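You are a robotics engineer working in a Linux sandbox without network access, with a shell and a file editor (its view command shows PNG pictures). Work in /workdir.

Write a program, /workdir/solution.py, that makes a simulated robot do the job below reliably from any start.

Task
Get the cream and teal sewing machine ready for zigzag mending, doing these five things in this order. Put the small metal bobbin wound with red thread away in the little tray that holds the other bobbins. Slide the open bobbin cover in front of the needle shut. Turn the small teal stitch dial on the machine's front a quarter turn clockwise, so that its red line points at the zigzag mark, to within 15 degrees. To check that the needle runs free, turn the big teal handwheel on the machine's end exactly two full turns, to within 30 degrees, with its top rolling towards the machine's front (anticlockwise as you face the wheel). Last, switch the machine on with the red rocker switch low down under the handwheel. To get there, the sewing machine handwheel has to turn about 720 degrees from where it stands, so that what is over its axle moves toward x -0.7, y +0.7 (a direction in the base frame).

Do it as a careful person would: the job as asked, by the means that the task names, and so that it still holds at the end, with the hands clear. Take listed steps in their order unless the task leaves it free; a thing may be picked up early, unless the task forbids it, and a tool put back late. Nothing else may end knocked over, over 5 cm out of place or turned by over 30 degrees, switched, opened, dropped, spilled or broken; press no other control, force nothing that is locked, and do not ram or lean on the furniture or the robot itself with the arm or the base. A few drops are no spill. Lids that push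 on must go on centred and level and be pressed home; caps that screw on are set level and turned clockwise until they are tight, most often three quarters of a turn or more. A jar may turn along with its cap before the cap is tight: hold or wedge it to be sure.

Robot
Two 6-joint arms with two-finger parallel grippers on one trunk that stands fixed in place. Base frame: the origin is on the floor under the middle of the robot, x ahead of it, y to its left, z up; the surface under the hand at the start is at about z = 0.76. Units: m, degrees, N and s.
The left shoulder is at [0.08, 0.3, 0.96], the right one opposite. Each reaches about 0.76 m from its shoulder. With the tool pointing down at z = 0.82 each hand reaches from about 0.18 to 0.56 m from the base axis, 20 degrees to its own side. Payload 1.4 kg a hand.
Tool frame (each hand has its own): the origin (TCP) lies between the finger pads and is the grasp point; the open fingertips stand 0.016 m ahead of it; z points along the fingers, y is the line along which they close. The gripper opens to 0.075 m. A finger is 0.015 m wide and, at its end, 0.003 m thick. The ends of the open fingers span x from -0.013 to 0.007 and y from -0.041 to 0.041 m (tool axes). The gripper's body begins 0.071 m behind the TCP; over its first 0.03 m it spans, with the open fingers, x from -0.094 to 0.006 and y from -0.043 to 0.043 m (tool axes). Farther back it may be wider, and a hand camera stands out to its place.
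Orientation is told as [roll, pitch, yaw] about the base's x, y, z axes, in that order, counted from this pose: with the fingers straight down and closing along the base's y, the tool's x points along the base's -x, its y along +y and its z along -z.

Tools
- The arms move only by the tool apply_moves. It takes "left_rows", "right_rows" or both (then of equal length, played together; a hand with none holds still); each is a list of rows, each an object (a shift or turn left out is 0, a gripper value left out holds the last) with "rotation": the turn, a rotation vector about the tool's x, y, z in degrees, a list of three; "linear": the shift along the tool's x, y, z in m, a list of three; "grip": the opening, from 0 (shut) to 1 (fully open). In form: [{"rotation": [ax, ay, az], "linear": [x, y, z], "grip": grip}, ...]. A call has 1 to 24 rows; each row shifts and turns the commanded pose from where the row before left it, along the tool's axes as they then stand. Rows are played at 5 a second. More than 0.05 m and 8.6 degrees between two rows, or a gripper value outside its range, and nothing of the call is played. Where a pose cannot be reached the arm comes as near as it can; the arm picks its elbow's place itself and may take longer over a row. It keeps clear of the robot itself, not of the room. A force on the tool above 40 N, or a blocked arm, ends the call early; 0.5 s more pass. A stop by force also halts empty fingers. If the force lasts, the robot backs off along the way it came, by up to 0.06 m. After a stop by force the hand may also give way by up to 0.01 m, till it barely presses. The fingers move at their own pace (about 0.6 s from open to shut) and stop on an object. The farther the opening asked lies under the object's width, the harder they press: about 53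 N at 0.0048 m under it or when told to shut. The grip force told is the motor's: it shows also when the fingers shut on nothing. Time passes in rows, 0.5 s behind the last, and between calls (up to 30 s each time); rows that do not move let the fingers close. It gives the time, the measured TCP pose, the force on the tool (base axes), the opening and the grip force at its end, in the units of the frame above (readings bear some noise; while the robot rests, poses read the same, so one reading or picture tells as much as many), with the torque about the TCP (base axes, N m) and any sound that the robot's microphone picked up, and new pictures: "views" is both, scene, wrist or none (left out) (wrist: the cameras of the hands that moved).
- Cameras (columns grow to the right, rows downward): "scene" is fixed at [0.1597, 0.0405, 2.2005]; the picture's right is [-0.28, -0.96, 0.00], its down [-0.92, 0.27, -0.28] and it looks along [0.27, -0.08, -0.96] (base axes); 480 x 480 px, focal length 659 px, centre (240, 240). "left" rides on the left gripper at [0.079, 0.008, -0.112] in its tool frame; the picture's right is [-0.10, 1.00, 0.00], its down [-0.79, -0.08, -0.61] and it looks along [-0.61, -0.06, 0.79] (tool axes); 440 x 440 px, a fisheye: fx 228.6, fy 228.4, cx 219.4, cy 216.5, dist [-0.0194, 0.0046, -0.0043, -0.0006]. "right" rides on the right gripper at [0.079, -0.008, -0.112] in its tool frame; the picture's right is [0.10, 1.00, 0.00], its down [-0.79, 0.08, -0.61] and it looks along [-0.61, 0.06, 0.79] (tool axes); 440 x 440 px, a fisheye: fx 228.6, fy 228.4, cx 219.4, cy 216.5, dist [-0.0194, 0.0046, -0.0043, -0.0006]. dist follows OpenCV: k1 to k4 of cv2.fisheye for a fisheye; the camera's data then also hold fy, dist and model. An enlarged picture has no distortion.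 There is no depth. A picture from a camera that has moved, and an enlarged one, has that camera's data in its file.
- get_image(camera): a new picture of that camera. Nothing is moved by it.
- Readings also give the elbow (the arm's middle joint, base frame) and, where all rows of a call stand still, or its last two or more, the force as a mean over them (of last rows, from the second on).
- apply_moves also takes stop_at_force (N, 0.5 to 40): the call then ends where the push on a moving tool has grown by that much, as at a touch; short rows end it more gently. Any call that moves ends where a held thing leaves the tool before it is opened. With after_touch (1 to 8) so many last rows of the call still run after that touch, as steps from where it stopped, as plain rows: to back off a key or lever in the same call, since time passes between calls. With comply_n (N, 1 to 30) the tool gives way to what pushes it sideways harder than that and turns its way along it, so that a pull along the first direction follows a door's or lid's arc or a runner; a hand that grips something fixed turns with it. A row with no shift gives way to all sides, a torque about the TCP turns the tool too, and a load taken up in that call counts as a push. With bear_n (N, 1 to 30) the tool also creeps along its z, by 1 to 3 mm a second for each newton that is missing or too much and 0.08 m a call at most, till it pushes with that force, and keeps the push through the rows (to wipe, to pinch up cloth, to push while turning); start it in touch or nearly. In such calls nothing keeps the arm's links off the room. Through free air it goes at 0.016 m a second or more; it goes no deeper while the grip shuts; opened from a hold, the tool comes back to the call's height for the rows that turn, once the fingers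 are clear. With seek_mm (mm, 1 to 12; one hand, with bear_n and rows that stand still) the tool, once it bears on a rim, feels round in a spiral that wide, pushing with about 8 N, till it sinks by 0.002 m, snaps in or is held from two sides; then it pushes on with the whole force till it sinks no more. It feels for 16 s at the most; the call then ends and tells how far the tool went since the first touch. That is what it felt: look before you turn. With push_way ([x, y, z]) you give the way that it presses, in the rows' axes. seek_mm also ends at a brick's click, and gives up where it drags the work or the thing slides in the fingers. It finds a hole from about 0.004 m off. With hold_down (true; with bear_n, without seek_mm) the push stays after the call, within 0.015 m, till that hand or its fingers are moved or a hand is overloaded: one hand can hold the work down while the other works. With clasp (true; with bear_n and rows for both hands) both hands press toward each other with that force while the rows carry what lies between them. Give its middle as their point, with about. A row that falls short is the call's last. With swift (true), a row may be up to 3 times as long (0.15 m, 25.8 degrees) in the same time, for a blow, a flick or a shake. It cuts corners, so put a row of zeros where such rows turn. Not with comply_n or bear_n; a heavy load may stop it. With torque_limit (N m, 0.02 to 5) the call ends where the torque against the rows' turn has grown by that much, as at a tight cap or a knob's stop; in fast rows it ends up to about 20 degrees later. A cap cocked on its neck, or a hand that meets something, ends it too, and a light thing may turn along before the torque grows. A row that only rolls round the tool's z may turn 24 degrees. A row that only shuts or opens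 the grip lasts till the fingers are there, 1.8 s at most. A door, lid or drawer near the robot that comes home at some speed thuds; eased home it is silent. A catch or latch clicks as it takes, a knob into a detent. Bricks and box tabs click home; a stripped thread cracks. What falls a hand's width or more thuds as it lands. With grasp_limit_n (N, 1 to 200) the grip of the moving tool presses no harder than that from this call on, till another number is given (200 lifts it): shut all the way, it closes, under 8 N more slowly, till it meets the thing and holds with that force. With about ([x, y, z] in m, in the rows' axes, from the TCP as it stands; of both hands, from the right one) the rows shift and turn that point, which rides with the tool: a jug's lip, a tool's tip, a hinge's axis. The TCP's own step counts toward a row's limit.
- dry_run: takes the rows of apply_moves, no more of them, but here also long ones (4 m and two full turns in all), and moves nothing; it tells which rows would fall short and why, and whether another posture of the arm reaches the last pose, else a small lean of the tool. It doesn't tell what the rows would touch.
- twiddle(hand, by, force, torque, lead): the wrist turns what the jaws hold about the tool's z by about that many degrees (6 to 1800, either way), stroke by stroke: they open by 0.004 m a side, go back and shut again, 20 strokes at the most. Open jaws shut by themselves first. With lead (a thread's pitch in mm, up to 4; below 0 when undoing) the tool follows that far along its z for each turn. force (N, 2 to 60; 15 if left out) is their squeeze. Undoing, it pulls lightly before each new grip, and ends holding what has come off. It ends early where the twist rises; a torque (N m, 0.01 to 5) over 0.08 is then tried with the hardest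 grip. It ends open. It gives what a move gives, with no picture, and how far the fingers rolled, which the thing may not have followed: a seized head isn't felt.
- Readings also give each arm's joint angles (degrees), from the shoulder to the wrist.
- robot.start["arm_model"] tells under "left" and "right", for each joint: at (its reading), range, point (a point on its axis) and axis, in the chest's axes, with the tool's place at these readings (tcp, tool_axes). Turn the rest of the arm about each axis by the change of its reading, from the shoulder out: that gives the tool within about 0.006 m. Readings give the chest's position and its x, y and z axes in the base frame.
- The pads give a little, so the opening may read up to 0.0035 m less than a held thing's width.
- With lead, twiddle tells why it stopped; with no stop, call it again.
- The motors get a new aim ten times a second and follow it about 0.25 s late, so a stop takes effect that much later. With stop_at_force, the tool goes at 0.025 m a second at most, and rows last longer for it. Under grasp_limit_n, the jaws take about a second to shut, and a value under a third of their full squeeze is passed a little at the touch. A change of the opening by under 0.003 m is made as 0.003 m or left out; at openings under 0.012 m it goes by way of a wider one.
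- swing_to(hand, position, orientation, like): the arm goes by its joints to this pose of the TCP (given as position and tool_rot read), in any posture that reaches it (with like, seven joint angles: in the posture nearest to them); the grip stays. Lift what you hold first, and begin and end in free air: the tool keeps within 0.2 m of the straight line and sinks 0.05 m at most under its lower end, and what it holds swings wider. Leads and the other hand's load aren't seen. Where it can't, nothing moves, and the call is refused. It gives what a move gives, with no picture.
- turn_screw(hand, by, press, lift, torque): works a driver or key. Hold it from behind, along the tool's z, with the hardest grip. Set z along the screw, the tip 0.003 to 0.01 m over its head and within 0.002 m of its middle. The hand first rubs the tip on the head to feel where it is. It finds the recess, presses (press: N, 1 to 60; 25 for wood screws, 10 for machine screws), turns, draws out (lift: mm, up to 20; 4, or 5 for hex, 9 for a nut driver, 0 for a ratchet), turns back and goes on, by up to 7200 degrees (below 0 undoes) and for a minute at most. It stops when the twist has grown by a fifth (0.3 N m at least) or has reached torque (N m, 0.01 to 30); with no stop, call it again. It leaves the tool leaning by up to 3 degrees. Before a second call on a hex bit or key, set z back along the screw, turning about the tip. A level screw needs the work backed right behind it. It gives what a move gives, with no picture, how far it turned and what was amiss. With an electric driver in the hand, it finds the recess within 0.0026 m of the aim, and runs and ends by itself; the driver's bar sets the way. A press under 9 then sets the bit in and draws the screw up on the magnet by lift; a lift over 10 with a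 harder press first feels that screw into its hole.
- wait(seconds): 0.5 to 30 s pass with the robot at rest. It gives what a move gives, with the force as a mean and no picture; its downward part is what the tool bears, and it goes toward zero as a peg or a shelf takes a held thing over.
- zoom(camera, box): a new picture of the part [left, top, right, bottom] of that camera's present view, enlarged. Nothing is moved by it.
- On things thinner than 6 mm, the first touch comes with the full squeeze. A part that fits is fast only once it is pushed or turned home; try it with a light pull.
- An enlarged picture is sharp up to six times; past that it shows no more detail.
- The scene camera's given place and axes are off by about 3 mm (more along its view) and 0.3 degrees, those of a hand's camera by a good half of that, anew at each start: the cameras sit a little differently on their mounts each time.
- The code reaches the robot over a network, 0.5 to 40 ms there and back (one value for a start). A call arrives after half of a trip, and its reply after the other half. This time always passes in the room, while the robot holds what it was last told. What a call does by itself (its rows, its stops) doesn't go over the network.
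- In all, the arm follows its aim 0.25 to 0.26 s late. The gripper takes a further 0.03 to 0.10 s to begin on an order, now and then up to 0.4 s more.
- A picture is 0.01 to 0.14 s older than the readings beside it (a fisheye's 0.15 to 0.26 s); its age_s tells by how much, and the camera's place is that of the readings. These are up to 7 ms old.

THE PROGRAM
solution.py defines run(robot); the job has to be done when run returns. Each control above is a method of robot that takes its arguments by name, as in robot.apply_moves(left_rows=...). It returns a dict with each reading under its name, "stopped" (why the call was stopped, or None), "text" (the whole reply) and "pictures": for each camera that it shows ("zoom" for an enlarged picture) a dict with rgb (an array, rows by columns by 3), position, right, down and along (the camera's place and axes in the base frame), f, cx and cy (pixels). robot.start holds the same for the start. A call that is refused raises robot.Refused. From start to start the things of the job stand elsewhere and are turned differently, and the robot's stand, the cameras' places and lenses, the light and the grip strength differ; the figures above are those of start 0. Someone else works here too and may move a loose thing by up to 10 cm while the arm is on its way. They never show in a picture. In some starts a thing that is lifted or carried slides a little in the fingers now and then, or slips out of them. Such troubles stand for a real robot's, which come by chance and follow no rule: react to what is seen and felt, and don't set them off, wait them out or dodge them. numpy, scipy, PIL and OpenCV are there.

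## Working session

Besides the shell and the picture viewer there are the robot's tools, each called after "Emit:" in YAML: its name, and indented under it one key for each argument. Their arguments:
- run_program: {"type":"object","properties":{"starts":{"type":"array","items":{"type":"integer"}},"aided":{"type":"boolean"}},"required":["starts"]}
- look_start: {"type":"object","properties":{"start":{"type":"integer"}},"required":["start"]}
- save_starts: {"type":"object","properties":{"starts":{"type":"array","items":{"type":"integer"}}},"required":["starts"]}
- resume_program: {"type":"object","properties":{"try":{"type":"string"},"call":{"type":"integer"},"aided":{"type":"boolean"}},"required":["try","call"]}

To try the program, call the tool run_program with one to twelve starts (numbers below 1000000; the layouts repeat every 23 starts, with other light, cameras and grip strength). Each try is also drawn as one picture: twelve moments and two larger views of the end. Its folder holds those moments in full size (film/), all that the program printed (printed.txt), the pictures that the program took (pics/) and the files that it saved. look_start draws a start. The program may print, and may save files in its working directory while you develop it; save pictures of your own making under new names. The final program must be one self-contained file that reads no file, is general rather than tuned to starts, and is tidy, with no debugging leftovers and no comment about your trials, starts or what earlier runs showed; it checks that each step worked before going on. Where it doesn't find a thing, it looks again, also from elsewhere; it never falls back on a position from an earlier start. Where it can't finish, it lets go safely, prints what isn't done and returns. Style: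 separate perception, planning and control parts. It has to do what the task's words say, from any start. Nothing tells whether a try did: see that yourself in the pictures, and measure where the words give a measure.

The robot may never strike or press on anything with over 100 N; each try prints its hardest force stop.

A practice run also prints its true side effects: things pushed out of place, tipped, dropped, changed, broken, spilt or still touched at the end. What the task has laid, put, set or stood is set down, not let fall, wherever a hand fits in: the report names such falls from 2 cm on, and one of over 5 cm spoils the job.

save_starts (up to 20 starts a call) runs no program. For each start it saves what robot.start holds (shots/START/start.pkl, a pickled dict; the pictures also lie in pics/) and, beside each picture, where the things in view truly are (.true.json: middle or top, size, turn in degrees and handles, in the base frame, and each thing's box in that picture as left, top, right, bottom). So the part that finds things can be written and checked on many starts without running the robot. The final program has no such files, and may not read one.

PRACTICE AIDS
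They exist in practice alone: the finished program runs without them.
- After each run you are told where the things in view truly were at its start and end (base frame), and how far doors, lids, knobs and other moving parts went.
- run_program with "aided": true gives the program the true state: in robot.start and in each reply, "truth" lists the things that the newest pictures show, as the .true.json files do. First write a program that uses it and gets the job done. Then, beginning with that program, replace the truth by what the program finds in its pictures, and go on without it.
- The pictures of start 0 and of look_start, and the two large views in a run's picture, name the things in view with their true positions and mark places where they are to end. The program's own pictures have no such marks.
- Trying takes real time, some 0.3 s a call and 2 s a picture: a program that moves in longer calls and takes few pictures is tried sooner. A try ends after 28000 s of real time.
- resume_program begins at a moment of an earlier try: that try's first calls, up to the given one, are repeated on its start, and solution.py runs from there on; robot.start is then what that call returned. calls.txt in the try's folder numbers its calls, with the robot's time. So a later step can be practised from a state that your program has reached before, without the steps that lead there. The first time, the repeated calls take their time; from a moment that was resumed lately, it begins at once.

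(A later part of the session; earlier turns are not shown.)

```bash
cd /workdir && ls -la && ls dev src runs | head -150 && wc -l src/*.py && cat dev/mk.sh
```

```text
total 116
drwxr-xr-x  9 agent agent  4096 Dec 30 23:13 .
drwxr-xr-x 22 root  root   4096 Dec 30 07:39 ..
drwxr-xr-x 11 agent agent  4096 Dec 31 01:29 dev
drwxr-xr-x  2 agent agent  4096 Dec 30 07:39 pics
drwxr-xr-x 92 agent agent  4096 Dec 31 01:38 runs
drwxr-xr-x 25 agent agent  4096 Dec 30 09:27 shots
-rw-r--r--  1 agent agent 80534 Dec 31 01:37 solution.py
drwxr-xr-x  2 agent agent  4096 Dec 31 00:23 src
drwxr-xr-x  3 agent agent  4096 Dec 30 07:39 start0
drwxr-xr-x  2 agent agent  4096 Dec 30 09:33 view
dev:
ba.py
ba2.py
ba2_states.pkl
ba3.py
ba4.py
ba_finger.py
base.py
bobviews.pkl
e1.py
e2.py
e3.py
ed.py
errs.pkl
fake.py
final_023.py
kin0.py
load.py
mk.sh
params.json
params2.json
r1.py
r2.py
r3.py
replay.py
sheet.py
sol_029.py
src_015
src_016
src_017
src_018
src_019
src_020
src_022
src_023
src_035
sw_views.pkl
t_aim.py
t_bias.py
t_blk.py
t_block.py
t_block2.py
t_bob.py
t_cal.py
t_cal2.py
t_calls.py
t_chain.py
t_clear.py
t_clutter.py
t_con.py
t_cue.py
t_desk.py
t_err.py
t_fric.py
t_getviews.py
t_hand.py
t_knob.py
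t_lag.py
t_log.sh
t_mark.py
t_one.py
t_ov.py
t_pics.py
t_plan.py
t_plan2.py
t_push.py
t_reach.py
t_refit.py
t_runup.py
t_scene.py
t_shadow.py
t_share.py
t_show.py
t_sights.py
t_sv.py
t_sw.py
t_swp.py
t_tab.py
t_tint.py
t_tip.py
t_v.py
t_wheelreach.py
tabviews.pkl
tile.py
track0.py
views.py
x1.py
x10.py
x11.py
x12.py
x13.py
x2.py
x3.py
x4.py
x5.py
x6.py
x7.py
x8.py
x9.py
x_common.py
x_rec.py

runs:
003_start1
004_start2
005_start18
006_start21
006_start4
006_start9
007_start21
008_start21
009_start21
009_start9
010_start21
010_start9
011_start21
011_start9
012_start21
013_start1
013_start2
013_start4
014_start1
015_start1
015_start3
016_start25
016_start26
016_start32
017_start23
017_start28
017_start30
017_start31
017_start35
017_start43
018_start46
018_start50
018_start51
018_start55
018_start57
018_start66
019_start53
019_start58
019_start69
019_start72
019_start84
020_start1
020_start57
020_start58
020_start72
021_start46
021_start72
  113 src/a_geometry.py
  155 src/b_models.py
  454 src/c_perception.py
  330 src/d_planning.py
  298 src/e_control.py
  411 src/f_job.py
 1761 total
#!/bin/bash
# mk.sh experiment.py -> solution.py ; with no arguments: the final file, without debug lines
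cd /workdir
if [ $# = 0 ]; then cat src/[a-z]_*.py | grep -v -E "^\s*debug\(|# DEBUG$" > solution.py
else (cat src/[a-z]_*.py; echo; echo "debug = print"; cat "$@") > solution.py; fi
python -c "import ast;ast.parse(open('solution.py').read())"
```

```bash
cd /workdir && cat src/e_control.py
```

```text
# --------------------------------------------------------------------------------------
# Control
# --------------------------------------------------------------------------------------

FINGERS_DOWN = np.diag([-1.0, 1.0, -1.0])
JOINT_LAG = vec(0.15, 0.6, 0.45, 0.4, 0.18, 0.28)  # degrees by which friction holds joints back
JOINT_STIFFNESS = vec(80, 80, 80, 15, 15, 15)  # N m for a radian
LINK_GIVE = 0.1  # the links' give, which the readings don't show, as a share of the joints'
MOST_PUSH = 30.0
STRETCHED = 30.0  # the elbow angle under which the hand can no longer be kept on a line
LOST = (0.01,) * 3 + (3.5,) * 3  # how far the hand may be from its reading before a sighting


class Trouble(Exception):
    """A step can't go on as planned."""


class NoWay(Trouble):
    """An arm can't get to a pose, and hasn't moved."""


class Stopped(Trouble):
    """The robot ended a move early."""


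class Rig:
    """The robot and its latest readings."""

    def __init__(self, robot):
        self.robot, self.reading, self.clicks = robot, robot.start, 0
        self.gains = {name: colour_gains(data) for name, data in robot.start["pictures"].items()}
        self.arms = [Arm(self, "left", -1), Arm(self, "right", 1)]

    def call(self, control, **arguments):
        try:
            return getattr(self.robot, control)(**arguments)
        except self.robot.Refused as refusal:
            raise Trouble(f"the robot refused {control}: {refusal}") from refusal

    def move(self, control, **arguments):
        self.reading = self.call(control, **arguments)
        self.clicks += "click" in str(self.reading.get("heard"))
        return self.reading["stopped"]

    def arms_by(self, point):
        """The arms, the one nearer to a point first."""
        return sorted(self.arms, key=lambda arm: norm(arm.chain.root - arm.model.station(point)))

    def make_way_for(self, arm):
        for other in self.arms:
            if other is not arm:
                other.park()

    def picture(self, camera, carrier=None, box=None):
        if box is None:
            data, grain = self.call("get_image", camera=camera)["pictures"][camera], 1.0
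        else:
            data, grain = self.call("zoom", camera=camera, box=box)["pictures"]["zoom"], 1.5
        return Picture(data, self.gains[camera], carrier, grain)


class Arm:
    """One arm with its hand and camera. Poses are true ones in the machine frame."""

    def __init__(self, rig, name, sign):
        self.rig, self.name, self.model = rig, name, ArmModel(sign)
        self.chain, self.aim = self.model.chain, self.joints
        self.rest = self.chain.joints(Pose((0.3, -0.38 * sign, 1.04), aimed(0, 60)))
        self.sighted, self.view = None, []
        self.lens = Picture(rig.reading["pictures"][name], carrier=self.reported)
        self.mount_error = mount_error(self.lens, self.gap)

    def read(self, what):
        return self.rig.reading[f"{self.name}_{what}"]

    @property
    def reported(self):
        turn = Rotation.from_euler("xyz", self.read("tool_rot"), degrees=True).as_matrix()
        return Pose(self.read("position"), turn @ FINGERS_DOWN)

    @property
    def joints(self):
        return np.delete(np.array(self.read("joint angles"), float), 2)

    @property
    def gap(self):
        return self.read("finger_gap")

    @property
    def rounding(self):
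        """What the rounded joint readings lack of the reported pose."""
        return self.chain.pose(self.joints).inverse @ self.reported

    @property
    def pose(self):
        return self.model.pose(self.joints) @ self.rounding

    @property
    def tip(self):
        return self.pose(TIP)

    def posture(self, pose, within=0.015):
        """The joint readings at which the hand has this pose."""
        q = np.clip(self.model.joints(pose), JOINT_LOW + 1, JOINT_HIGH - 1)
        if norm(self.model.pose(q).p - pose.p) > within:
            raise NoWay(f"the {self.name} arm doesn't reach that far")
        return q

    def play(self, aims, grip=None, rest=1, **options):
        """Commands joint angles, a row each."""
        rows, poses = [], [self.chain.pose(q) for q in [self.aim, *aims]]
        for start, end in zip(poses, poses[1:]):
            steps = [start] + line(start, end, 0.045, 8.0)
            for step in (a.inverse @ b for a, b in zip(steps, steps[1:])):
                rows.append({"linear": step.p.tolist(), "rotation": rotvec(step.R).tolist()})
        rows += [{"linear": [0, 0, 0]} for _ in range(rest)]
        if grip is not None:
            rows[0]["grip"] = float(np.clip(grip / FULL_GAP, 0, 1))
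        for k in range(0, len(rows), 24):
            options[f"{self.name}_rows"] = rows[k:k + 24]
            reason = self.rig.move("apply_moves", **options)
            if reason:
                self.aim = self.joints
                raise Stopped(reason)
        self.aim = [self.aim, *aims][-1]

    def follow(self, path, grip=None):
        """Runs through postures, each joint's command leading by what its friction takes."""
        aims, last = [], self.joints
        lead = np.clip(self.aim - last, -JOINT_LAG, JOINT_LAG)
        for q in path:
            lead = np.clip(lead + 5 * (q - last), -JOINT_LAG, JOINT_LAG)
            aims.append(q + lead)
            last = q
        self.play(aims, grip)

    def trace(self, poses):
        self.follow([self.posture(pose) for pose in poses])

    def ease(self, aim):
        """Changes the command slowly enough for the arm not to swing."""
        self.play(joint_line(self.aim, aim, 0.8, least=3))

    def settle(self, pose, tolerance=0.0012, tries=4):
        """Takes up what the joints still lack of a pose."""
        target = self.posture(pose)
        for _ in range(tries):
            if norm(self.tip - pose(TIP)) < tolerance:
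                break
            lack, lead = target - self.joints, self.aim - self.joints
            way = np.sign(lack)
            aim = target + way * np.clip(way * lead, 0.7 * JOINT_LAG, 3 * JOINT_LAG + 1)
            self.ease(np.where(np.abs(lack) > 0.07, aim, self.aim))

    def step_to(self, pose):
        """Shifts each joint's command by what the joint lacks of a pose nearby."""
        self.ease(self.aim + self.posture(pose) - self.joints)

    def creep(self, pose):
        """Moves along a line in short steps, each making up for what the last one lacked."""
        for stage in line(self.pose, pose, 0.012):
            self.step_to(stage)
            debug('  C', ((self.tip - stage(TIP)) * 1e3).round(1), self.joints[2].round())

    def glide(self, pose, step=0.01, tolerance=0.0012):
        """Moves the hand along a straight line through free air."""
        self.trace(line(self.pose, pose, step))
        self.settle(pose, tolerance)

    def travel(self, pose, gap=None):
        """Moves the hand to a pose, round whatever is in the way, and sets the gap as it leaves."""
        path = self.model.path(self.joints, self.posture(pose, 0.04),
                               self.gap if gap is None else gap)
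        if path is None:
            raise NoWay(f"no free way for the {self.name} arm")
        self.follow(path, gap)
        slack = 2 * JOINT_LAG + 0.5
        self.aim = np.clip(self.aim, self.joints - slack, self.joints + slack)

    def park(self):
        if np.abs(self.joints - self.rest).max() > 10:
            self.travel(self.model.pose(self.rest))

    def grip(self, gap, **options):
        with contextlib.suppress(Stopped):
            self.play([], gap, **options)

    def look(self, focus, half=75):
        """Comes to rest, then takes the camera's whole view and an enlarged one round a point."""
        self.rig.move("wait", seconds=0.8)
        boxes = None, self.lens.box_round(self.pose, focus, half)
        self.view = [self.rig.picture(self.name, self.reported, box) for box in boxes]
        for picture in self.view:
            picture.mount = self.mount_error @ picture.mount
            picture.hide_hand(self.gap)
        return self.view

    @property
    def carrier(self):
        """The hand as believed, the less surely the farther it went since it last sighted."""
        way = np.inf if self.sighted is None else np.abs(self.joints - self.sighted).max()
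        return Thing([], self.pose, tuple(np.multiply(LOST, min(1.0, 0.2 + way / 80))))

    def sight(self, focus, names=(), things=(), half=75):
        """Looks at the machine and corrects the hand's pose; None if the parts aren't found."""
        fit = Fit(self.look(focus, half), self.carrier, [make_machine(), *things])
        doubt = min(1.0, max(body.slack[0] for body in fit.bodies) / LOST[0])
        fit.search(round(30 * doubt) + 4)
        debug('  V', names, fit.sees(*names), '%d/%.2f' % fit.support(*names), round(doubt, 2), ((fit.pose(fit.carrier)(TIP) - self.tip) * 1e3).round(1), self.model.offsets.round(1), self.joints[2])
        if not fit.sees(*names):
            return None
        self.model.learn(self.joints, fit.pose(fit.carrier) @ self.rounding.inverse)
        self.sighted = self.joints
        return fit

    def tour(self, focus, facing, distance=0.2, gap=None):
        """Yields at one viewpoint after another, leaving out those that it can't get to."""
        for pose in viewpoints(self.model, self.joints, focus, facing, distance):
            with contextlib.suppress(NoWay):
                self.travel(pose, gap)
                yield pose

    def inspect(self, focus, facing, measure, what):
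        """Looks from one place after another until a measurement comes of it."""
        for _ in self.tour(focus, facing):
            result = measure()
            if result is not None:
                return result
        raise Trouble(f"can't make out {what}")

    def find_bearings(self):
        """Makes the first sighting from where much of the machine is in view."""
        if self.sighted is None:
            focus = vec(-0.06, np.clip(self.pose.p[1], 0.06, 0.3), 0.9)
            self.inspect(focus, unit((-1, 0, 0.5)), lambda: self.sight(focus, ["head", "dial"]),
                         "the machine")

    def line_up(self, pose, focus, names, things=()):
        """Gets close to a pose by sight, looking again after any larger correction."""
        for _ in range(3):
            if not self.sight(focus, names, things):
                raise Trouble(f"lost sight of the {names[0]}")
            miss = norm(self.tip - pose(TIP))
            self.glide(pose, tolerance=0.004)
            if miss < 0.012:
                return
        raise Trouble(f"can't line up with the {names[0]}")

    def press(self, pose, fingertip, force, lead, pace):
        """Aims the joints past a pose so that a fingertip exerts a force; gives its true place."""
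        q, force = self.posture(pose), self.model.station.R @ force
        jacobian = self.chain.jacobian(q)
        torques = (np.degrees(jacobian[:3].T @ force)
                   + jacobian[3:].T @ np.cross(self.chain.pose(q).R @ fingertip, force))
        bend = np.degrees(torques / JOINT_STIFFNESS)
        self.play(joint_line(self.aim, q + lead + (1 + LINK_GIVE) * bend, pace), rest=0)
        self.rig.move("wait", seconds=0.5)
        give = self.model.pose(q + LINK_GIVE * bend)(fingertip) - self.model.pose(q)(fingertip)
        return self.pose(fingertip) - give

    def run_up(self, pose, way):
        """Nears a pose in steps, so that each joint's lead settles to what its friction takes."""
        self.trace([pose.shifted(way * (way @ (self.tip - pose(TIP)) + 0.003))])
        for along in np.linspace(way @ (self.tip - pose(TIP)), -0.003, 6)[1:]:
            self.step_to(pose.shifted(way * along))
            debug('  R', ((self.tip - pose(TIP)) * 1e3).round(1), (self.aim - self.joints).round(1))

    def slide_in(self, pose, way, depth):
        """Covers the last `depth` to a pose without forcing; tells whether it got there."""
        self.run_up(pose.shifted(-way * depth), way)
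        lead = self.aim - self.joints
        self.play([self.posture(step) + lead for step in line(self.pose, pose, 0.004)])
        debug('  S', ((self.tip - pose(TIP)) * 1e3).round(1))
        return way @ (pose(TIP) - self.tip) < 0.007

    def push(self, push, way, travel, surplus):
        """Pushes along a way, harder while it sticks, up to a click or `surplus` N at its end."""
        force, sliding_force, lift, clicks, tip = 0.0, 0.0, 0.0, self.rig.clicks, push.fingertip
        self.run_up(push, way)
        gone, lead = way @ (self.pose(tip) - push(tip)), self.aim - self.joints
        straightest = min(STRETCHED, self.joints[2] - 5)
        for _ in range(60):
            before, step = gone, 0.004 if 0 < gone < travel - 0.01 else 0.002
            target, pace = push.shifted(way * (gone + step) + Z * lift), 0.3 + 0.025 * force
            offset = self.press(target, tip, way * force, lead, pace) - push(tip)
            gone, lift = way @ offset, np.clip(lift - 0.6 * offset[2], -0.008, 0.008)
            debug('  N', round(force,1), (offset * 1e3).round(1), round(lift * 1e3, 1), self.joints[2], (self.aim - self.joints).round(1))
            stuck, limit = np.clip(1 - (gone - before) / step, -1, 1), MOST_PUSH
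            if stuck < 0.5:
                sliding_force = force
            if gone > 0.7 * travel:
                limit = min(limit, 1.25 * sliding_force + surplus)
            if (self.rig.clicks > clicks or force >= limit or gone > travel + OVERRUN
                    or self.joints[2] < straightest):
                break
            force = np.clip(force + stuck * (1.2 + 0.1 * force), 0.0, limit)
        self.press(push.shifted(way * (gone - 0.008)), tip, way * 0.0, 0.0, 1.0)
```

```bash
cd /workdir && cat src/f_job.py
```

```text
# --------------------------------------------------------------------------------------
# The job
# --------------------------------------------------------------------------------------

class Step:
    """A part of the job. `do` may be called again after trouble, and ends with its own check."""
    title = ""

    def __init__(self, rig):
        self.rig, self.arm = rig, None

    def use(self, arm):
        self.rig.make_way_for(arm)
        self.arm = arm

    def choose(self, point, plan, attempt):
        """One of the options that `plan` gives the nearest arm that has any, by turns."""
        for arm in self.rig.arms_by(point):
            options = plan(arm.model)
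            if options:
                self.use(arm)
                return options[attempt % len(options)]
        raise Trouble("it is out of reach")


class PushStep(Step):
    """A step that pushes a part of the machine with the fingertips."""

    def __init__(self, rig):
        super().__init__(rig)
        self.way_out = None

    def poke(self, choose_push, way, travel, surplus, name, things=()):
        """Pushes in a way that is chosen anew once the hand has been sighted near the part."""
        for _ in range(2):
            push = choose_push()
            arm, point = self.arm, push(push.fingertip)
            stand_off, start = push_approach(push, way)
            debug(' poke', push.gap, rotvec(push.R).round(), ((point - TAB_SHUT) * 1e3).round(1), arm.model.joints(push).round())
            arm.travel(stand_off, push.gap)
            arm.line_up(stand_off, point, [name], things)
        self.way_out = stand_off
        arm.glide(start, tolerance=0.006)
        arm.line_up(start, point, [name], things)
        arm.push(push, way, travel, surplus)
        arm.trace(line(arm.pose, start))
        self.let_go()

    def let_go(self):
        if self.way_out:
            self.arm.trace(line(self.arm.pose, self.way_out))
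            self.way_out = None


class StowBobbin(Step):
    """Finds the bobbin and a free place in the tray, and carries it there low over the desk."""
    title = "put the red bobbin in the tray"
    SEARCH = [(-0.22, 0.28), (-0.2, 0.12), (-0.22, 0.45), (-0.34, 0.28), (-0.34, 0.1), (-0.2, 0.0)]
    GAP, HOVER, CARRY = 0.035, 0.05, DESK + 0.037

    def __init__(self, rig):
        super().__init__(rig)
        self.tray = self.foot = self.taken_at = None
        self.disturbed = False

    def find_bobbin(self, near, within):
        """The bobbin's foot in the arm's latest view, or None."""
        foot = locate_bobbin(self.arm.view, self.arm.pose, near, within, self.disturbed)  # DEBUG
        debug(' bobbin', foot if foot is None else (foot * 1e3).round(1), (self.arm.model.error[:3] * 1e3).round(1), self.arm.model.error[3:].round(1))
        return foot  # DEBUG
        return locate_bobbin(self.arm.view, self.arm.pose, near, within, self.disturbed)

    def search(self):
        """Looks over the desk, from place to place, until it has seen the tray and the bobbin."""
        tray = foot = None
        places = [vec(x, y, DESK) for x, y in self.SEARCH]
        for focus in places if self.foot is None else [self.foot] + places:
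            self.use(self.rig.arms_by(focus)[0])
            arm = self.arm
            arm.find_bearings()
            for _ in itertools.islice(arm.tour(focus, unit((-0.5, 0, 1)), 0.22, FULL_GAP), 2):
                arm.sight(focus, half=100)
                tray = tray or locate_tray(arm.view, arm.pose)
                foot = self.find_bobbin(focus, 0.3) if foot is None else foot
                if tray and foot is not None:
                    self.tray, self.foot = tray, foot
                    return
        raise Trouble("can't find the bobbin" if tray else "can't find the tray")

    def stowed(self):
        return np.all(np.abs(self.tray.inverse(self.foot)[:2]) < TRAY_INNER_HALF - 0.004)

    def sight_tray(self, focus, slack, half=75):
        tray = make_tray(self.tray, slack)
        fit = self.arm.sight(focus, ["tray"], [tray], half)
        if fit:
            self.tray = fit.pose(tray)
        return fit

    def measure_spot(self):
        if not self.sight_tray(self.tray(Z * TRAY_FLOOR), 0.004, 100):
            return None
        spot, room = free_spot(self.arm.view[-1], self.arm.pose, self.tray)
        debug(' spot', (spot * 1e3).round(1), round(room * 1e3, 1), (self.tray.p * 1e3).round(1))
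        return spot if room > BOBBIN_RADIUS + 0.003 else None

    def close_in(self, R, offset, tolerance):
        """Brings the fingers by sight to some offset from the bobbin."""
        arm = self.arm
        arm.glide(pinch_at(self.foot + offset, R))
        for _ in range(4):
            arm.sight(self.foot, things=[make_tray(self.tray, 0.0015)], half=60)
            foot = self.find_bobbin(self.foot, 0.035)
            if foot is None:
                raise Trouble("the bobbin is no longer where it was")
            self.foot, pose = foot, pinch_at(foot + offset, R)
            miss = norm(arm.tip - pose(TIP))
            arm.glide(pose)
            if miss < tolerance:
                return
        raise Trouble("can't line up with the bobbin")

    def pick(self, R):
        """Comes down by sight, the last bit along the fingers so as not to land on the rim."""
        arm = self.arm
        arm.travel(pinch_at(self.foot + Z * self.HOVER, R), self.GAP)
        self.close_in(R, Z * self.HOVER, 0.015)
        self.close_in(R, R @ Z / R[2, 2] * 0.012, 0.005)
        self.disturbed = True
        arm.glide(pinch_at(self.foot, R), 0.005)
        arm.grip(0, grasp_limit_n=25)
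        debug(' gap', arm.gap, ((arm.tip - pinch_at(self.foot, R)(TIP)) * 1e3).round(1))
        self.check_hold()
        self.taken_at = arm.pose

    def holds(self):
        return 0.007 < self.arm.gap < 2 * BOBBIN_RADIUS + 0.004

    def check_hold(self):
        if not self.holds():
            raise Trouble("the bobbin isn't between the fingers")

    def holding_at(self, foot):
        return self.taken_at.shifted(foot - self.foot)

    def carry_over(self, place):
        """Lifts the bobbin just clear of the tray and what is in it, and takes it over a place."""
        arm, above = self.arm, self.holding_at(vec(*place[:2], self.CARRY))
        lack = above.p[2] - arm.pose.p[2]
        if lack > 0.006:
            arm.glide(arm.pose.shifted(Z * lack), 0.005, 0.003)
        arm.creep(above)
        self.check_hold()

    def place(self, spot):
        arm = self.arm
        for _ in range(3):
            self.carry_over(self.tray(spot))
            if not any(self.sight_tray(self.tray(spot), slack) for slack in (0.0015, 0.008)):
                raise Trouble("the tray is no longer where it was")
            down = self.holding_at(self.tray(spot))
            debug(' over', ((arm.tip - down(TIP)) * 1e3).round(1), arm.gap)
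            if norm((arm.tip - down(TIP))[:2]) < 0.004:
                break
        arm.glide(down.shifted(Z * 0.012), 0.005)
        arm.glide(down.shifted(Z * 0.002), 0.003)
        arm.trace(line(arm.pose, down.shifted(Z * -0.001), 0.002))
        debug(' down', ((arm.tip - down(TIP)) * 1e3).round(1), arm.gap)
        if arm.pose.p[2] > down.p[2] + 0.007:
            raise Trouble("the bobbin doesn't get down to the tray's floor")
        self.foot = self.tray(spot)
        self.release()

    def release(self):
        arm, self.taken_at = self.arm, None
        arm.grip(max(arm.gap + 0.007, 2 * BOBBIN_RADIUS + 0.005), rest=3)
        arm.trace(line(arm.pose, arm.pose.shifted(Z * self.HOVER), 0.006))

    def do(self, attempt):
        if self.taken_at:
            self.let_go()
        self.search()
        if self.stowed():
            return
        spot = self.arm.inspect(self.tray(Z * TRAY_FLOOR), Z, self.measure_spot,
                                "a free place in the tray")
        R = self.choose(self.foot, lambda model: pinching_axes(
            model, self.foot, self.tray(spot), self.tray, self.GAP), attempt // 2)
        self.arm.find_bearings()
        self.pick(R)
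        self.place(spot)
        self.search()
        if not self.stowed():
            raise Trouble("the bobbin isn't in the tray")

    def let_go(self):
        """Sets the bobbin back where it was taken from, if it is still held, and opens."""
        arm = self.arm
        if self.taken_at:
            arm.grip(0, rest=5)
        if self.taken_at and self.holds():
            self.carry_over(self.foot)
            arm.glide(self.taken_at, 0.004, 0.002)
        if arm:
            self.release()


class ShutCover(PushStep):
    """Pushes the cover home by its tab, and measures by sight how far it is still open."""
    title = "slide the bobbin cover shut"
    SHUT = 0.002

    def measure(self):
        cover = make_cover(COVER_TRAVEL / 2, COVER_TRAVEL / 2)
        fit = self.arm.sight(TAB_SHUT - X * COVER_TRAVEL / 3, ["tab"], [cover], 85)
        debug(' cover', fit and round(-fit.pose(cover).p[0] * 1e3, 1), fit and fit.support("plate"))
        return -fit.pose(cover).p[0] if fit and fit.sees("plate") else None

    def opening(self):
        return self.arm.inspect(TAB_SHUT, unit((-1, 0, 1.2)), self.measure, "the cover")

    def do(self, attempt):
        self.use(self.rig.arms_by(TAB_SHUT)[0])
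        opening = self.opening()
        if opening < self.SHUT:
            return
        point = TAB_SHUT - X * opening

        def plan(model):
            return pushes(model, point, X, opening + OVERRUN, "cover", 0.011, (0.0, FULL_GAP))

        self.poke(lambda: self.choose(point, plan, attempt // 2), X, opening, 4 + 4 * attempt,
                  "tab", [make_cover(opening, 0.001)])
        if self.opening() > self.SHUT:
            raise Trouble("the cover isn't quite shut")


class TurnKnob(Step):
    """Turns a knob in strokes, and keeps count of its angle by the mark on its face."""
    BATCH = 240.0

    def __init__(self, rig, title, knob, goal, tolerance, from_top):
        super().__init__(rig)
        self.title, self.knob, self.goal, self.tolerance = title, knob, goal, tolerance
        self.grip, self.mark = None, 0.0 if from_top else None
        self.turned = self.uncounted = 0.0
        self.setbacks = collections.Counter()

    def read_mark(self):
        fit = self.arm.sight(self.knob.face, [self.knob.name])
        return fit and mark_angle(fit.pictures[-1], self.arm.pose, self.knob)

    def count(self):
        mark = self.arm.inspect(self.knob.face, -self.knob.inward, self.read_mark,
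                                f"the mark on the {self.knob.name}")
        if self.mark is not None:
            self.turned += self.uncounted / 2 + wrap(mark - self.mark - self.uncounted / 2)
        debug('count', round(self.turned, 1), round(self.uncounted, 1), self.rig.reading['clock'])
        self.mark, self.uncounted = mark, 0.0

    def take_hold(self, angle):
        """Slides the open fingers over the knob, anew if one catches on its edge, and shuts."""
        arm, knob = self.arm, self.knob
        hold, stand_off = self.grip.pose(angle), self.grip.pose(angle, STAND_OFF)
        arm.find_bearings()
        arm.travel(stand_off, FULL_GAP)
        for _ in range(4):
            arm.line_up(stand_off, knob.face, [knob.name])
            if arm.slide_in(hold, knob.inward, knob.height - 0.005):
                break
            arm.trace(line(arm.pose, stand_off))
        else:
            raise Trouble(f"the fingers catch on the {knob.name}")
        arm.settle(hold, 0.002)
        before = arm.tip  # DEBUG
        arm.grip(0, grasp_limit_n=25)
        debug(' hold', arm.joints[2], arm.gap, ((before - hold(TIP)) * 1e3).round(1), ((arm.tip - before) * 1e3).round(1))
        if abs(arm.gap - knob.width) > 0.005:
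            raise Trouble(f"the fingers missed the {knob.name}")

    def stroke(self, size):
        """Turns in short steps, each from where the knob holds the hand, with no joint hurried."""
        arm, first, steps = self.arm, self.arm.pose, math.ceil(abs(size) / 16)
        self.uncounted += size
        for k in range(1, steps + 1):
            step = size * k / steps - first.twist_to(arm.pose)[3:] @ self.knob.axis
            sweep = np.abs(arm.posture(self.grip.turned(arm.pose, step)) - arm.joints).max()
            angles = np.linspace(0, step, max(3, math.ceil(sweep / 3)) + 1)[1:]
            arm.trace([self.grip.turned(arm.pose, angle) for angle in angles])

    def turn(self, lack):
        """Turns by what is lacking if one stroke does that, or else by a countable part of it."""
        self.choose_grip()
        rest = lack if abs(lack) <= self.grip.span else min(0.85 * lack, self.BATCH)
        while rest:
            size = rest / math.ceil(abs(rest) / self.grip.span)
            self.take_hold((self.grip.first + self.grip.last - size) / 2)
            self.stroke(size)
            self.let_go()
            self.choose_grip()
            rest -= size

    def choose_grip(self):
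        """Takes the cheapest grip, counting against each the trouble that it has given."""
        options = [(cost + 8 * self.setbacks[grip.tilt, grip.bite], arm, grip)
                   for arm in self.rig.arms for cost, grip in knob_grips(arm.model, self.knob)]
        if not options:
            raise Trouble(f"the {self.knob.name} is out of reach")
        _, arm, self.grip = min(options, key=lambda option: option[0])
        debug(arm.name, self.grip.bite, self.grip.tilt, self.grip.first, self.grip.last)
        self.use(arm)

    def do(self, attempt):
        if self.grip:
            self.setbacks[self.grip.tilt, self.grip.bite] += 1
        self.choose_grip()
        self.count()
        for _ in range(8):
            lack = self.goal - self.turned
            if abs(lack) < self.tolerance:
                return
            self.turn(lack)
            self.count()
        raise Trouble(f"the {self.knob.name} doesn't follow the hand")

    def let_go(self):
        """Opens, and leaves the knob along its axis so as not to drag it round."""
        arm = self.arm
        if arm:
            arm.grip(FULL_GAP)
            if norm(arm.tip - self.knob.face) < STAND_OFF:
                arm.trace(line(arm.pose, arm.pose.shifted(-self.knob.inward * STAND_OFF)))


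class SwitchOn(PushStep):
    """Presses the top of the rocker, and checks that the display lights up."""
    title = "switch the machine on"

    def measure(self):
        arm = self.arm
        fit = arm.sight(np.mean(DISPLAY, axis=0), ["display", "dial"], half=50)
        return fit and display_lit(fit.pictures[-1], arm.pose)

    def is_on(self):
        return self.arm.inspect(np.mean(DISPLAY, axis=0), -X, self.measure, "the display")

    def do(self, attempt):
        def plan(model):
            return pushes(model, SWITCH_TOP, Y, 0.004)

        self.use(self.rig.arms_by(SWITCH_TOP)[0])
        if attempt and self.is_on():
            return
        self.poke(lambda: self.choose(SWITCH_TOP, plan, attempt // 2), Y, 0.002, MOST_PUSH,
                  "switch")
        if not self.is_on():
            raise Trouble("the display stays dark")


def find_machine(rig):
    """The machine's pose, from the first view that shows it well enough."""
    def views():
        yield Picture(rig.robot.start["pictures"]["scene"], rig.gains["scene"])
        for arm in rig.arms:
            lookout = Pose(arm.chain.root + (0.2, -0.08 * arm.chain.sign, 0.35), aimed(0, 65))
            arm.follow(joint_line(arm.joints, arm.chain.joints(lookout)))
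        for camera in ("scene", "left", "right"):
            yield rig.picture(camera)

    for arm in rig.arms:
        arm.trace(line(arm.pose, arm.pose.shifted(0.08 * Z), 0.025))
    for picture in views():
        station = locate_machine([picture], guess_machine(picture))
        if station:
            return station
    raise Trouble("can't find the sewing machine")


def carry_out(step, attempts=12):
    """Tries a step until its check passes; gives the last trouble if it never does."""
    for attempt in range(attempts):
        try:
            step.do(attempt)
            debug('done', step.title, step.rig.reading['clock'])
            return None
        except Trouble as trouble:
            print(f"Trying to {step.title}: {trouble}.")
            last = trouble
        with contextlib.suppress(Trouble):
            step.let_go()
    return last


def run(robot):
    rig = Rig(robot)
    steps = [StowBobbin(rig), ShutCover(rig),
             TurnKnob(rig, "set the dial to zigzag", DIAL, 90, 7, from_top=True),
             TurnKnob(rig, "turn the handwheel twice round", WHEEL, 720, 12, from_top=False),
             SwitchOn(rig)]
    try:
        station = find_machine(rig)
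        for arm in rig.arms:
            arm.model.station = station
        while steps and not carry_out(steps[0]):
            steps.pop(0)
        for arm in rig.arms:
            arm.park()
    except Trouble as trouble:
        print(f"Stopped: {trouble}.")
    print("Not done: " + "; ".join(step.title for step in steps) + "." if steps else "All done.")
```

```bash
cd /workdir && cat src/d_planning.py
```

```text
# --------------------------------------------------------------------------------------
# Planning
# --------------------------------------------------------------------------------------

JOINT_LOW = vec(-148, -88, 16, -88, 2, -118)
JOINT_HIGH = vec(173, 118, 175, 88, 178, 118)
LEVEL_TOOL = np.array([Z * -1, Y, X]).T
TIP = vec(0, 0, 0.016)
FULL_GAP = 0.075
STAND_OFF = 0.04
OVERRUN = 0.012  # how far a push may go past where its end is believed to be
CAMERA, SIGHT_LINE = vec(0.079, 0, -0.112), unit((-0.31, 0, 0.95))
CAMERA_BALL = (0.088, 0, -0.125, 0.022)

# Boxes to keep out of, in the machine frame.
OBSTACLES = {
    **MACHINE_BOXES,
    "desk": ((-0.47, -0.9, 0.0), (0.3, 1.0, DESK)),
    "small things": ((-0.47, -0.05, DESK), (-0.09, 0.7, DESK + 0.017)),
    "wall": ((0.17, -1.0, 0.0), (0.6, 1.2, 2.0)),
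    "spools": ((-0.29, -0.3, DESK), (-0.21, -0.05, 0.814)),
    "pin cushion": ((-0.21, -0.3, DESK), (-0.02, -0.16, 0.803)),
    "clothes": ((-0.025, -0.4, DESK), (0.2, -0.088, 0.847)),
    "far end": ((-0.14, 0.44, DESK), (0.2, 0.7, 0.87)),
}


def aimed(azimuth, dip, roll=0.0):
    """Tool axes with the fingers pointing to an azimuth and dipped below the level."""
    return rot(Z * azimuth) @ rot(Y * dip) @ LEVEL_TOOL @ rot(Z * roll)


def line(start, end, step=0.01, turn=3.0):
    """Poses on the straight way from one pose to another, without the first."""
    twist = start.twist_to(end)
    count = max(1, math.ceil(max(norm(twist[:3]) / step, norm(twist[3:]) / turn)))
    return [start.nudged(twist * k / count) for k in range(1, count + 1)]


def joint_line(start, end, step=4.0, least=1):
    count = max(least, math.ceil(np.abs(end - start).max() / step))
    return [start + (end - start) * k / count for k in range(1, count + 1)]


def joint_margin(q):
    """Degrees left to the nearest end of a joint's range."""
    return float(min((q - JOINT_LOW).min(), (JOINT_HIGH - q).min()))


class Chain:
    """The kinematics of one arm in the base frame; `sign` is 1 on the right, -1 on the left."""
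    SHOULDER, UPPER, FORE, LINK = 0.02, 0.264, vec(0.245, 0, 0.06), 0.074
    HAND = vec(0.044, 0, 0.1663)

    def __init__(self, sign):
        self.sign, self.root = sign, vec(0.06, -0.3 * sign, 0.96)

    def links(self, q):
        """The elbow's and both wrist joints' places, and the tool's pose."""
        R = rot(Z * self.sign * q[0])
        place, places = self.root + R @ X * self.SHOULDER, []
        for turn, link in zip(q[1:4] - (90, 0, 0), (X * self.UPPER, self.FORE, X * self.LINK)):
            R = R @ rot(Y * turn)
            place = place + R @ link
            places.append(place)
        R = R @ rot(Z * self.sign * (90 - q[4])) @ rot(X * self.sign * q[5]) @ LEVEL_TOOL
        return places, Pose(place + R @ self.HAND, R)

    def pose(self, q):
        return self.links(q)[1]

    def joints(self, pose):
        """The joint angles, elbow up, that give a pose; beyond the reach, a straight elbow."""
        wrist = pose(-self.HAND) - self.root
        heading = math.degrees(math.atan2(wrist[1], wrist[0]))
        R = rot(Z * -heading) @ pose.R @ LEVEL_TOOL.T
        pitch, yaw = math.atan2(-R[2, 0], R[0, 0]), math.asin(np.clip(R[1, 0], -1, 1))
        roll = math.atan2(-R[1, 2], R[1, 1])
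        out = math.hypot(*wrist[:2]) - self.SHOULDER - self.LINK * math.cos(pitch)
        up = wrist[2] + self.LINK * math.sin(pitch)
        fore = norm(self.FORE)
        cosine = (out ** 2 + up ** 2 - self.UPPER ** 2 - fore ** 2) / (2 * self.UPPER * fore)
        cosine = np.clip(cosine, -1, 1)
        bend = math.acos(cosine)
        rise = math.atan2(up, out) + math.atan2(fore * math.sin(bend), self.UPPER + fore * cosine)
        elbow = bend + math.atan2(self.FORE[2], self.FORE[0])
        rise, elbow, pitch, yaw, roll = np.degrees([rise, elbow, pitch, yaw, roll])
        return vec(self.sign * heading, 90 - rise, elbow, wrap(pitch + rise - elbow),
                   90 - self.sign * yaw, self.sign * roll)

    def jacobian(self, q):
        """The tool's twist for a degree of each joint."""
        here = self.pose(q)
        return np.array([here.twist_to(self.pose(q + 0.01 * e)) for e in np.eye(6)]).T / 0.01


def hand_balls(gap, tips):
    """Balls (x, y, z, radius) that cover the hand, with or without its fingertips."""
    half = gap / 2
    balls = [CAMERA_BALL, (0.045, 0, -0.14, 0.015), (-0.044, 0, -0.125, 0.037)]
    for side in (-1, 1):
        balls += [(x, side * 0.038, z, 0.005) for x in (-0.09, -0.044, 0.002)
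                  for z in (-0.07, -0.1)]
        balls += [(x, side * (half + 0.008), z, 0.008) for x, z in
                  ((-0.084, -0.056), (-0.06, -0.04), (-0.04, -0.025), (0, -0.03), (0, -0.055))]
        if tips:
            balls += [(x, side * (half + 0.001), z, 0.002) for x, z in
                      ((-0.005, 0.014), (0.005, 0.014), (-0.021, 0.0), (0.005, -0.008))]
    return np.array(balls)


class ArmModel:
    """An arm among the obstacles. Its poses are true ones in the machine frame.

    `station` is the machine's pose in the base frame. Sightings of the hand tell `offsets`, by
    which the joints stand off their readings, and `error`, the twist that is then left over.
    """
    DOUBT = vec(1, 1, 1, 3, 3, 3, 0.008, 0.008, 0.008)  # about the offsets and the arm's place
    SCATTER = vec(0.002, 0.002, 0.002, 0.7, 0.7, 0.7)  # of a sighting

    def __init__(self, sign):
        self.chain, self.station = Chain(sign), Pose()
        self.offsets, self.error = np.zeros(6), np.zeros(6)
        self.equations = np.c_[np.diag(1 / self.DOUBT), np.zeros(9)]

    def pose(self, q):
        return (self.station.inverse @ self.chain.pose(q + self.offsets)).nudged(self.error)

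    def joints(self, pose):
        return self.chain.joints(self.station @ pose.nudged(-self.error)) - self.offsets

    def learn(self, q, pose):
        """Takes in that the hand was seen at a pose."""
        twist = self.chain.pose(q).twist_to(self.station @ pose)
        equations = np.c_[self.chain.jacobian(q), np.eye(6, 3), twist] / self.SCATTER[:, None]
        self.equations = np.vstack([self.equations, equations])
        self.offsets = (np.linalg.pinv(self.equations[:, :-1]) @ self.equations[:, -1])[:6]
        self.error = (self.station.inverse @ self.chain.pose(q + self.offsets)).twist_to(pose)

    def clearance(self, q, gap=FULL_GAP, tips=True, but=None):
        boxes = np.array([box for name, box in OBSTACLES.items() if name != but])
        (elbow, outer, wrist), _ = self.chain.links(q)
        balls = hand_balls(gap, tips)
        arm = [elbow + (outer - elbow) * share for share in (0, 0.25, 0.5, 0.75, 1)] + [wrist]
        centres = np.vstack([self.pose(q)(balls[:, :3]), self.station.inverse(arm)])
        distances = box_distance(centres[:, None], boxes[:, 0], boxes[:, 1]).min(axis=1)
        return float(np.min(distances - np.r_[balls[:, 3], [0.04] * len(arm)]))

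    def strain(self, poses, space, **hand):
        """What it costs to work near the joints' ends or nearer than `space` to anything."""
        postures = [self.joints(pose) for pose in poses]
        margin = min(map(joint_margin, postures))
        if margin < 4:
            return np.inf
        least = min(self.clearance(q, **hand) for q in postures)
        if least < 0.2 * space:
            return np.inf
        elbow = min(q[2] for q in postures)
        return 60 * (max(0, 1 - margin / 15) ** 2 + max(0, (52 - elbow) / 17) ** 2
                     + 2 * max(0, 1 - least / space) ** 2)

    def path(self, start, goal, gap, margin=0.035):
        """Postures from one to another, by a detour if the direct way comes near anything."""
        def detours(q):
            tool = self.pose(q)
            shifts = (0.06 * Z, -0.06 * tool.R @ Z, 0.12 * Z - 0.06 * tool.R @ Z,
                      0.08 * Z - 0.12 * X, 0.2 * Z - 0.1 * X)
            options = [self.joints(tool.shifted(shift)) for shift in shifts]
            return [[]] + [[option] for option in options if joint_margin(option) > 2]

        def length(stops):
            return np.abs(np.diff(stops, axis=0)).max(axis=1).sum()

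        ends = [(self.pose(q)(TIP), self.clearance(q, gap)) for q in (start, goal)]

        def shortfall(q):
            """How far the clearance falls under the margin, or what the ends leave of it."""
            tip = self.pose(q)(TIP)
            needed = min(margin, *(free + 0.25 * norm(tip - end) for end, free in ends))
            return needed - self.clearance(q, gap)

        routes = [[start, *up, *down, goal] for up in detours(start) for down in detours(goal)]
        best = (0.4 * margin, None)
        for stops in sorted(routes, key=length):
            path = sum((joint_line(a, b) for a, b in zip(stops, stops[1:])), [])
            worst = max(map(shortfall, path))
            if worst < 0.004:
                return path
            best = min(best, (worst, path), key=lambda option: option[0])
        return best[1]


def ranked(options, cost):
    """The options of finite cost, the cheapest first."""
    costs = [cost(option) for option in options]
    return [options[k] for k in np.argsort(costs) if np.isfinite(costs[k])]


def distinct(poses, apart, most=4):
    """The first poses that are turned well apart from each other."""
    kept = []
    for pose in poses:
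        if len(kept) < most and all(norm(other.twist_to(pose)[3:]) > apart for other in kept):
            kept.append(pose)
    return kept


def angle_between(a, b):
    return math.degrees(math.acos(np.clip(unit(a) @ unit(b), -1, 1)))


def viewpoints(arm, joints, focus, facing, distance=0.2):
    """Hand poses from which the camera sees a point from about one side, the best first."""
    def cost(pose):
        slant = angle_between(-facing, pose.R @ SIGHT_LINE)
        way = np.abs(arm.joints(pose) - joints).max()
        return np.inf if slant > 55 else slant + 0.1 * way + arm.strain([pose], 0.05)

    turns = itertools.product(range(-60, 91, 15), range(-15, 91, 15), range(-90, 91, 45))
    views = [Pose(focus - R @ (CAMERA + distance * SIGHT_LINE), R)
             for R in itertools.starmap(aimed, turns)]
    return distinct(ranked(views, cost), 28)


def push_approach(pose, way):
    """The poses that lead up to a push: where to look from, and where the run-up begins."""
    return pose.shifted(0.03 * Z - STAND_OFF * way), pose.shifted(-0.022 * way)


class Push(Pose):
    """The tool pose with a fingertip before a point, and its leading corner level with it.

    Of two corners that are about equally far ahead, the lower one counts as leading. The shut
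    hand pushes with both fingers; the open one reaches a little farther with its lower finger.
    """

    def __init__(self, point, R, way, gap):
        self.gap, self.fingertip = gap, TIP - Y * np.sign(R[2, 1]) * 0.52 * gap
        corner = R @ X * 0.006 * np.clip(5 * (way - 0.3 * Z) @ R @ X, -1, 1)
        super().__init__(point - R @ self.fingertip - way * (way @ corner) - Z * corner[2], R)


def pushes(arm, point, way, travel, but=None, leeway=0.0, gaps=(0.0,)):
    """Ways to push at a point, or `leeway` beside it if that is easier; the best first."""
    def cost(push):
        slant, aside = angle_between(way, push.R @ Z), abs(across @ (push(push.fingertip) - point))
        if slant > 66 or push.gap and abs(push.R[2, 1]) < 0.8:
            return np.inf
        stages = [*push_approach(push, way), push, push.shifted(way * travel)]
        return (slant ** 2 / 100 + 500 * aside + 40 * push.gap
                + arm.strain(stages, 0.025, gap=push.gap, tips=False, but=but))

    heading, across = round(math.degrees(math.atan2(way[1], way[0]))), np.cross(Z, way)
    turns = itertools.product(range(heading - 65, heading + 66, 5), range(0, 51, 5),
                              range(-105, 106, 15))
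    options = [Push(point + across * shift, R, way, gap) for R in itertools.starmap(aimed, turns)
               for shift in {-leeway, 0.0, leeway} for gap in gaps]
    return distinct(ranked(options, cost), 15)


def pinch_at(foot, R):
    """The tool pose that has a small thing between the pads, the fingertips just off its floor."""
    lowest = min((R @ (TIP + X * x))[2] for x in (-0.006, 0.006))
    return Pose(vec(*(foot - R @ Z * 0.01)[:2], foot[2] + 0.002 - lowest), R)


def pinching_axes(arm, foot, goal, tray, gap):
    """Tool axes for carrying the bobbin upright from its foot to a goal, the best first."""
    tips = [TIP + (x, side * (gap / 2 + 0.004), 0) for x in (-0.01, 0.008) for side in (-1, 1)]

    def cost(pose):
        stages = [pinch_at(place + Z * up, pose.R) for place in (foot, goal) for up in (0, 0.06)]
        beyond = np.abs(tray.inverse(stages[0](tips)))[:, :2] - TRAY_HALF
        cameras = tray.inverse([stage(CAMERA_BALL[:3]) for stage in stages])
        headroom = box_distance(cameras, (*-TRAY_HALF, 0), (*TRAY_HALF, DESK + 0.017)).min()
        cramped = (max(0, 1 - beyond.max(axis=1).min() / 0.008)
                   + 2 * max(0, 1 - (headroom - CAMERA_BALL[3]) / 0.015))
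        return (0.5 * angle_between(pose.R @ Z, -Z) + 40 * cramped
                + arm.strain(stages, 0.025, gap=gap, tips=False, but="small things"))

    turns = itertools.product(range(-120, 151, 10), range(40, 91, 5))
    poses = ranked([Pose(R=R) for R in itertools.starmap(aimed, turns)], cost)
    return [pose.R for pose in distinct(poses, 15)]


@dataclass(eq=False)
class KnobGrip:
    """A pinch across a knob, and the angles between which it can turn.

    The fingers are tilted off the knob's axis, and their tips end `bite` beyond it.
    """
    knob: Knob
    tilt: float
    bite: float
    first: float = 0.0
    last: float = 0.0

    @property
    def span(self):
        return self.last - self.first

    def pose(self, angle, off=0.0):
        """The hand's pose at an angle, drawn off the knob by some way along its axis."""
        inward, pad = self.knob.inward, TIP - (0.002, 0, self.bite)
        R = np.array([-Z, np.cross(Z, inward), inward]).T @ rot(Y * -self.tilt)
        ahead = max(inward @ R @ (TIP + X * x - pad) for x in (-0.006, 0.006))
        centre = self.knob.face + inward * (self.knob.height - 0.005 - ahead - off)
        return self.turned(Pose(centre - R @ pad, R), angle)

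    def turned(self, pose, angle):
        return pose.turned_about(self.knob.face, self.knob.axis * angle)


def knob_grips(arm, knob, wanted=100):
    """Ways to pinch a knob with their costs; long strokes and a square, deep hold cost least."""
    options, angles = [], np.arange(-200, 201, 5)
    for tilt, (bite, risk) in itertools.product(range(-30, 71, 10), ((0.012, 0), (0.005, 12))):
        grip = KnobGrip(knob, tilt, bite)
        costs = [arm.strain([grip.pose(angle), grip.pose(angle, STAND_OFF)], 0.02,
                            tips=False, but=knob.name) for angle in angles]
        for first, last in itertools.combinations(range(len(angles)), 2):
            span, worst = angles[last] - angles[first], max(costs[first:last + 1])
            if 20 <= span <= wanted and worst < 60:
                options.append((0.3 * abs(tilt) + risk + worst - span,
                                replace(grip, first=angles[first], last=angles[last])))
    best = {}
    for cost, grip in sorted(options, key=lambda option: option[0]):
        best.setdefault((grip.tilt, grip.bite), (cost, grip))
    return list(best.values())
```

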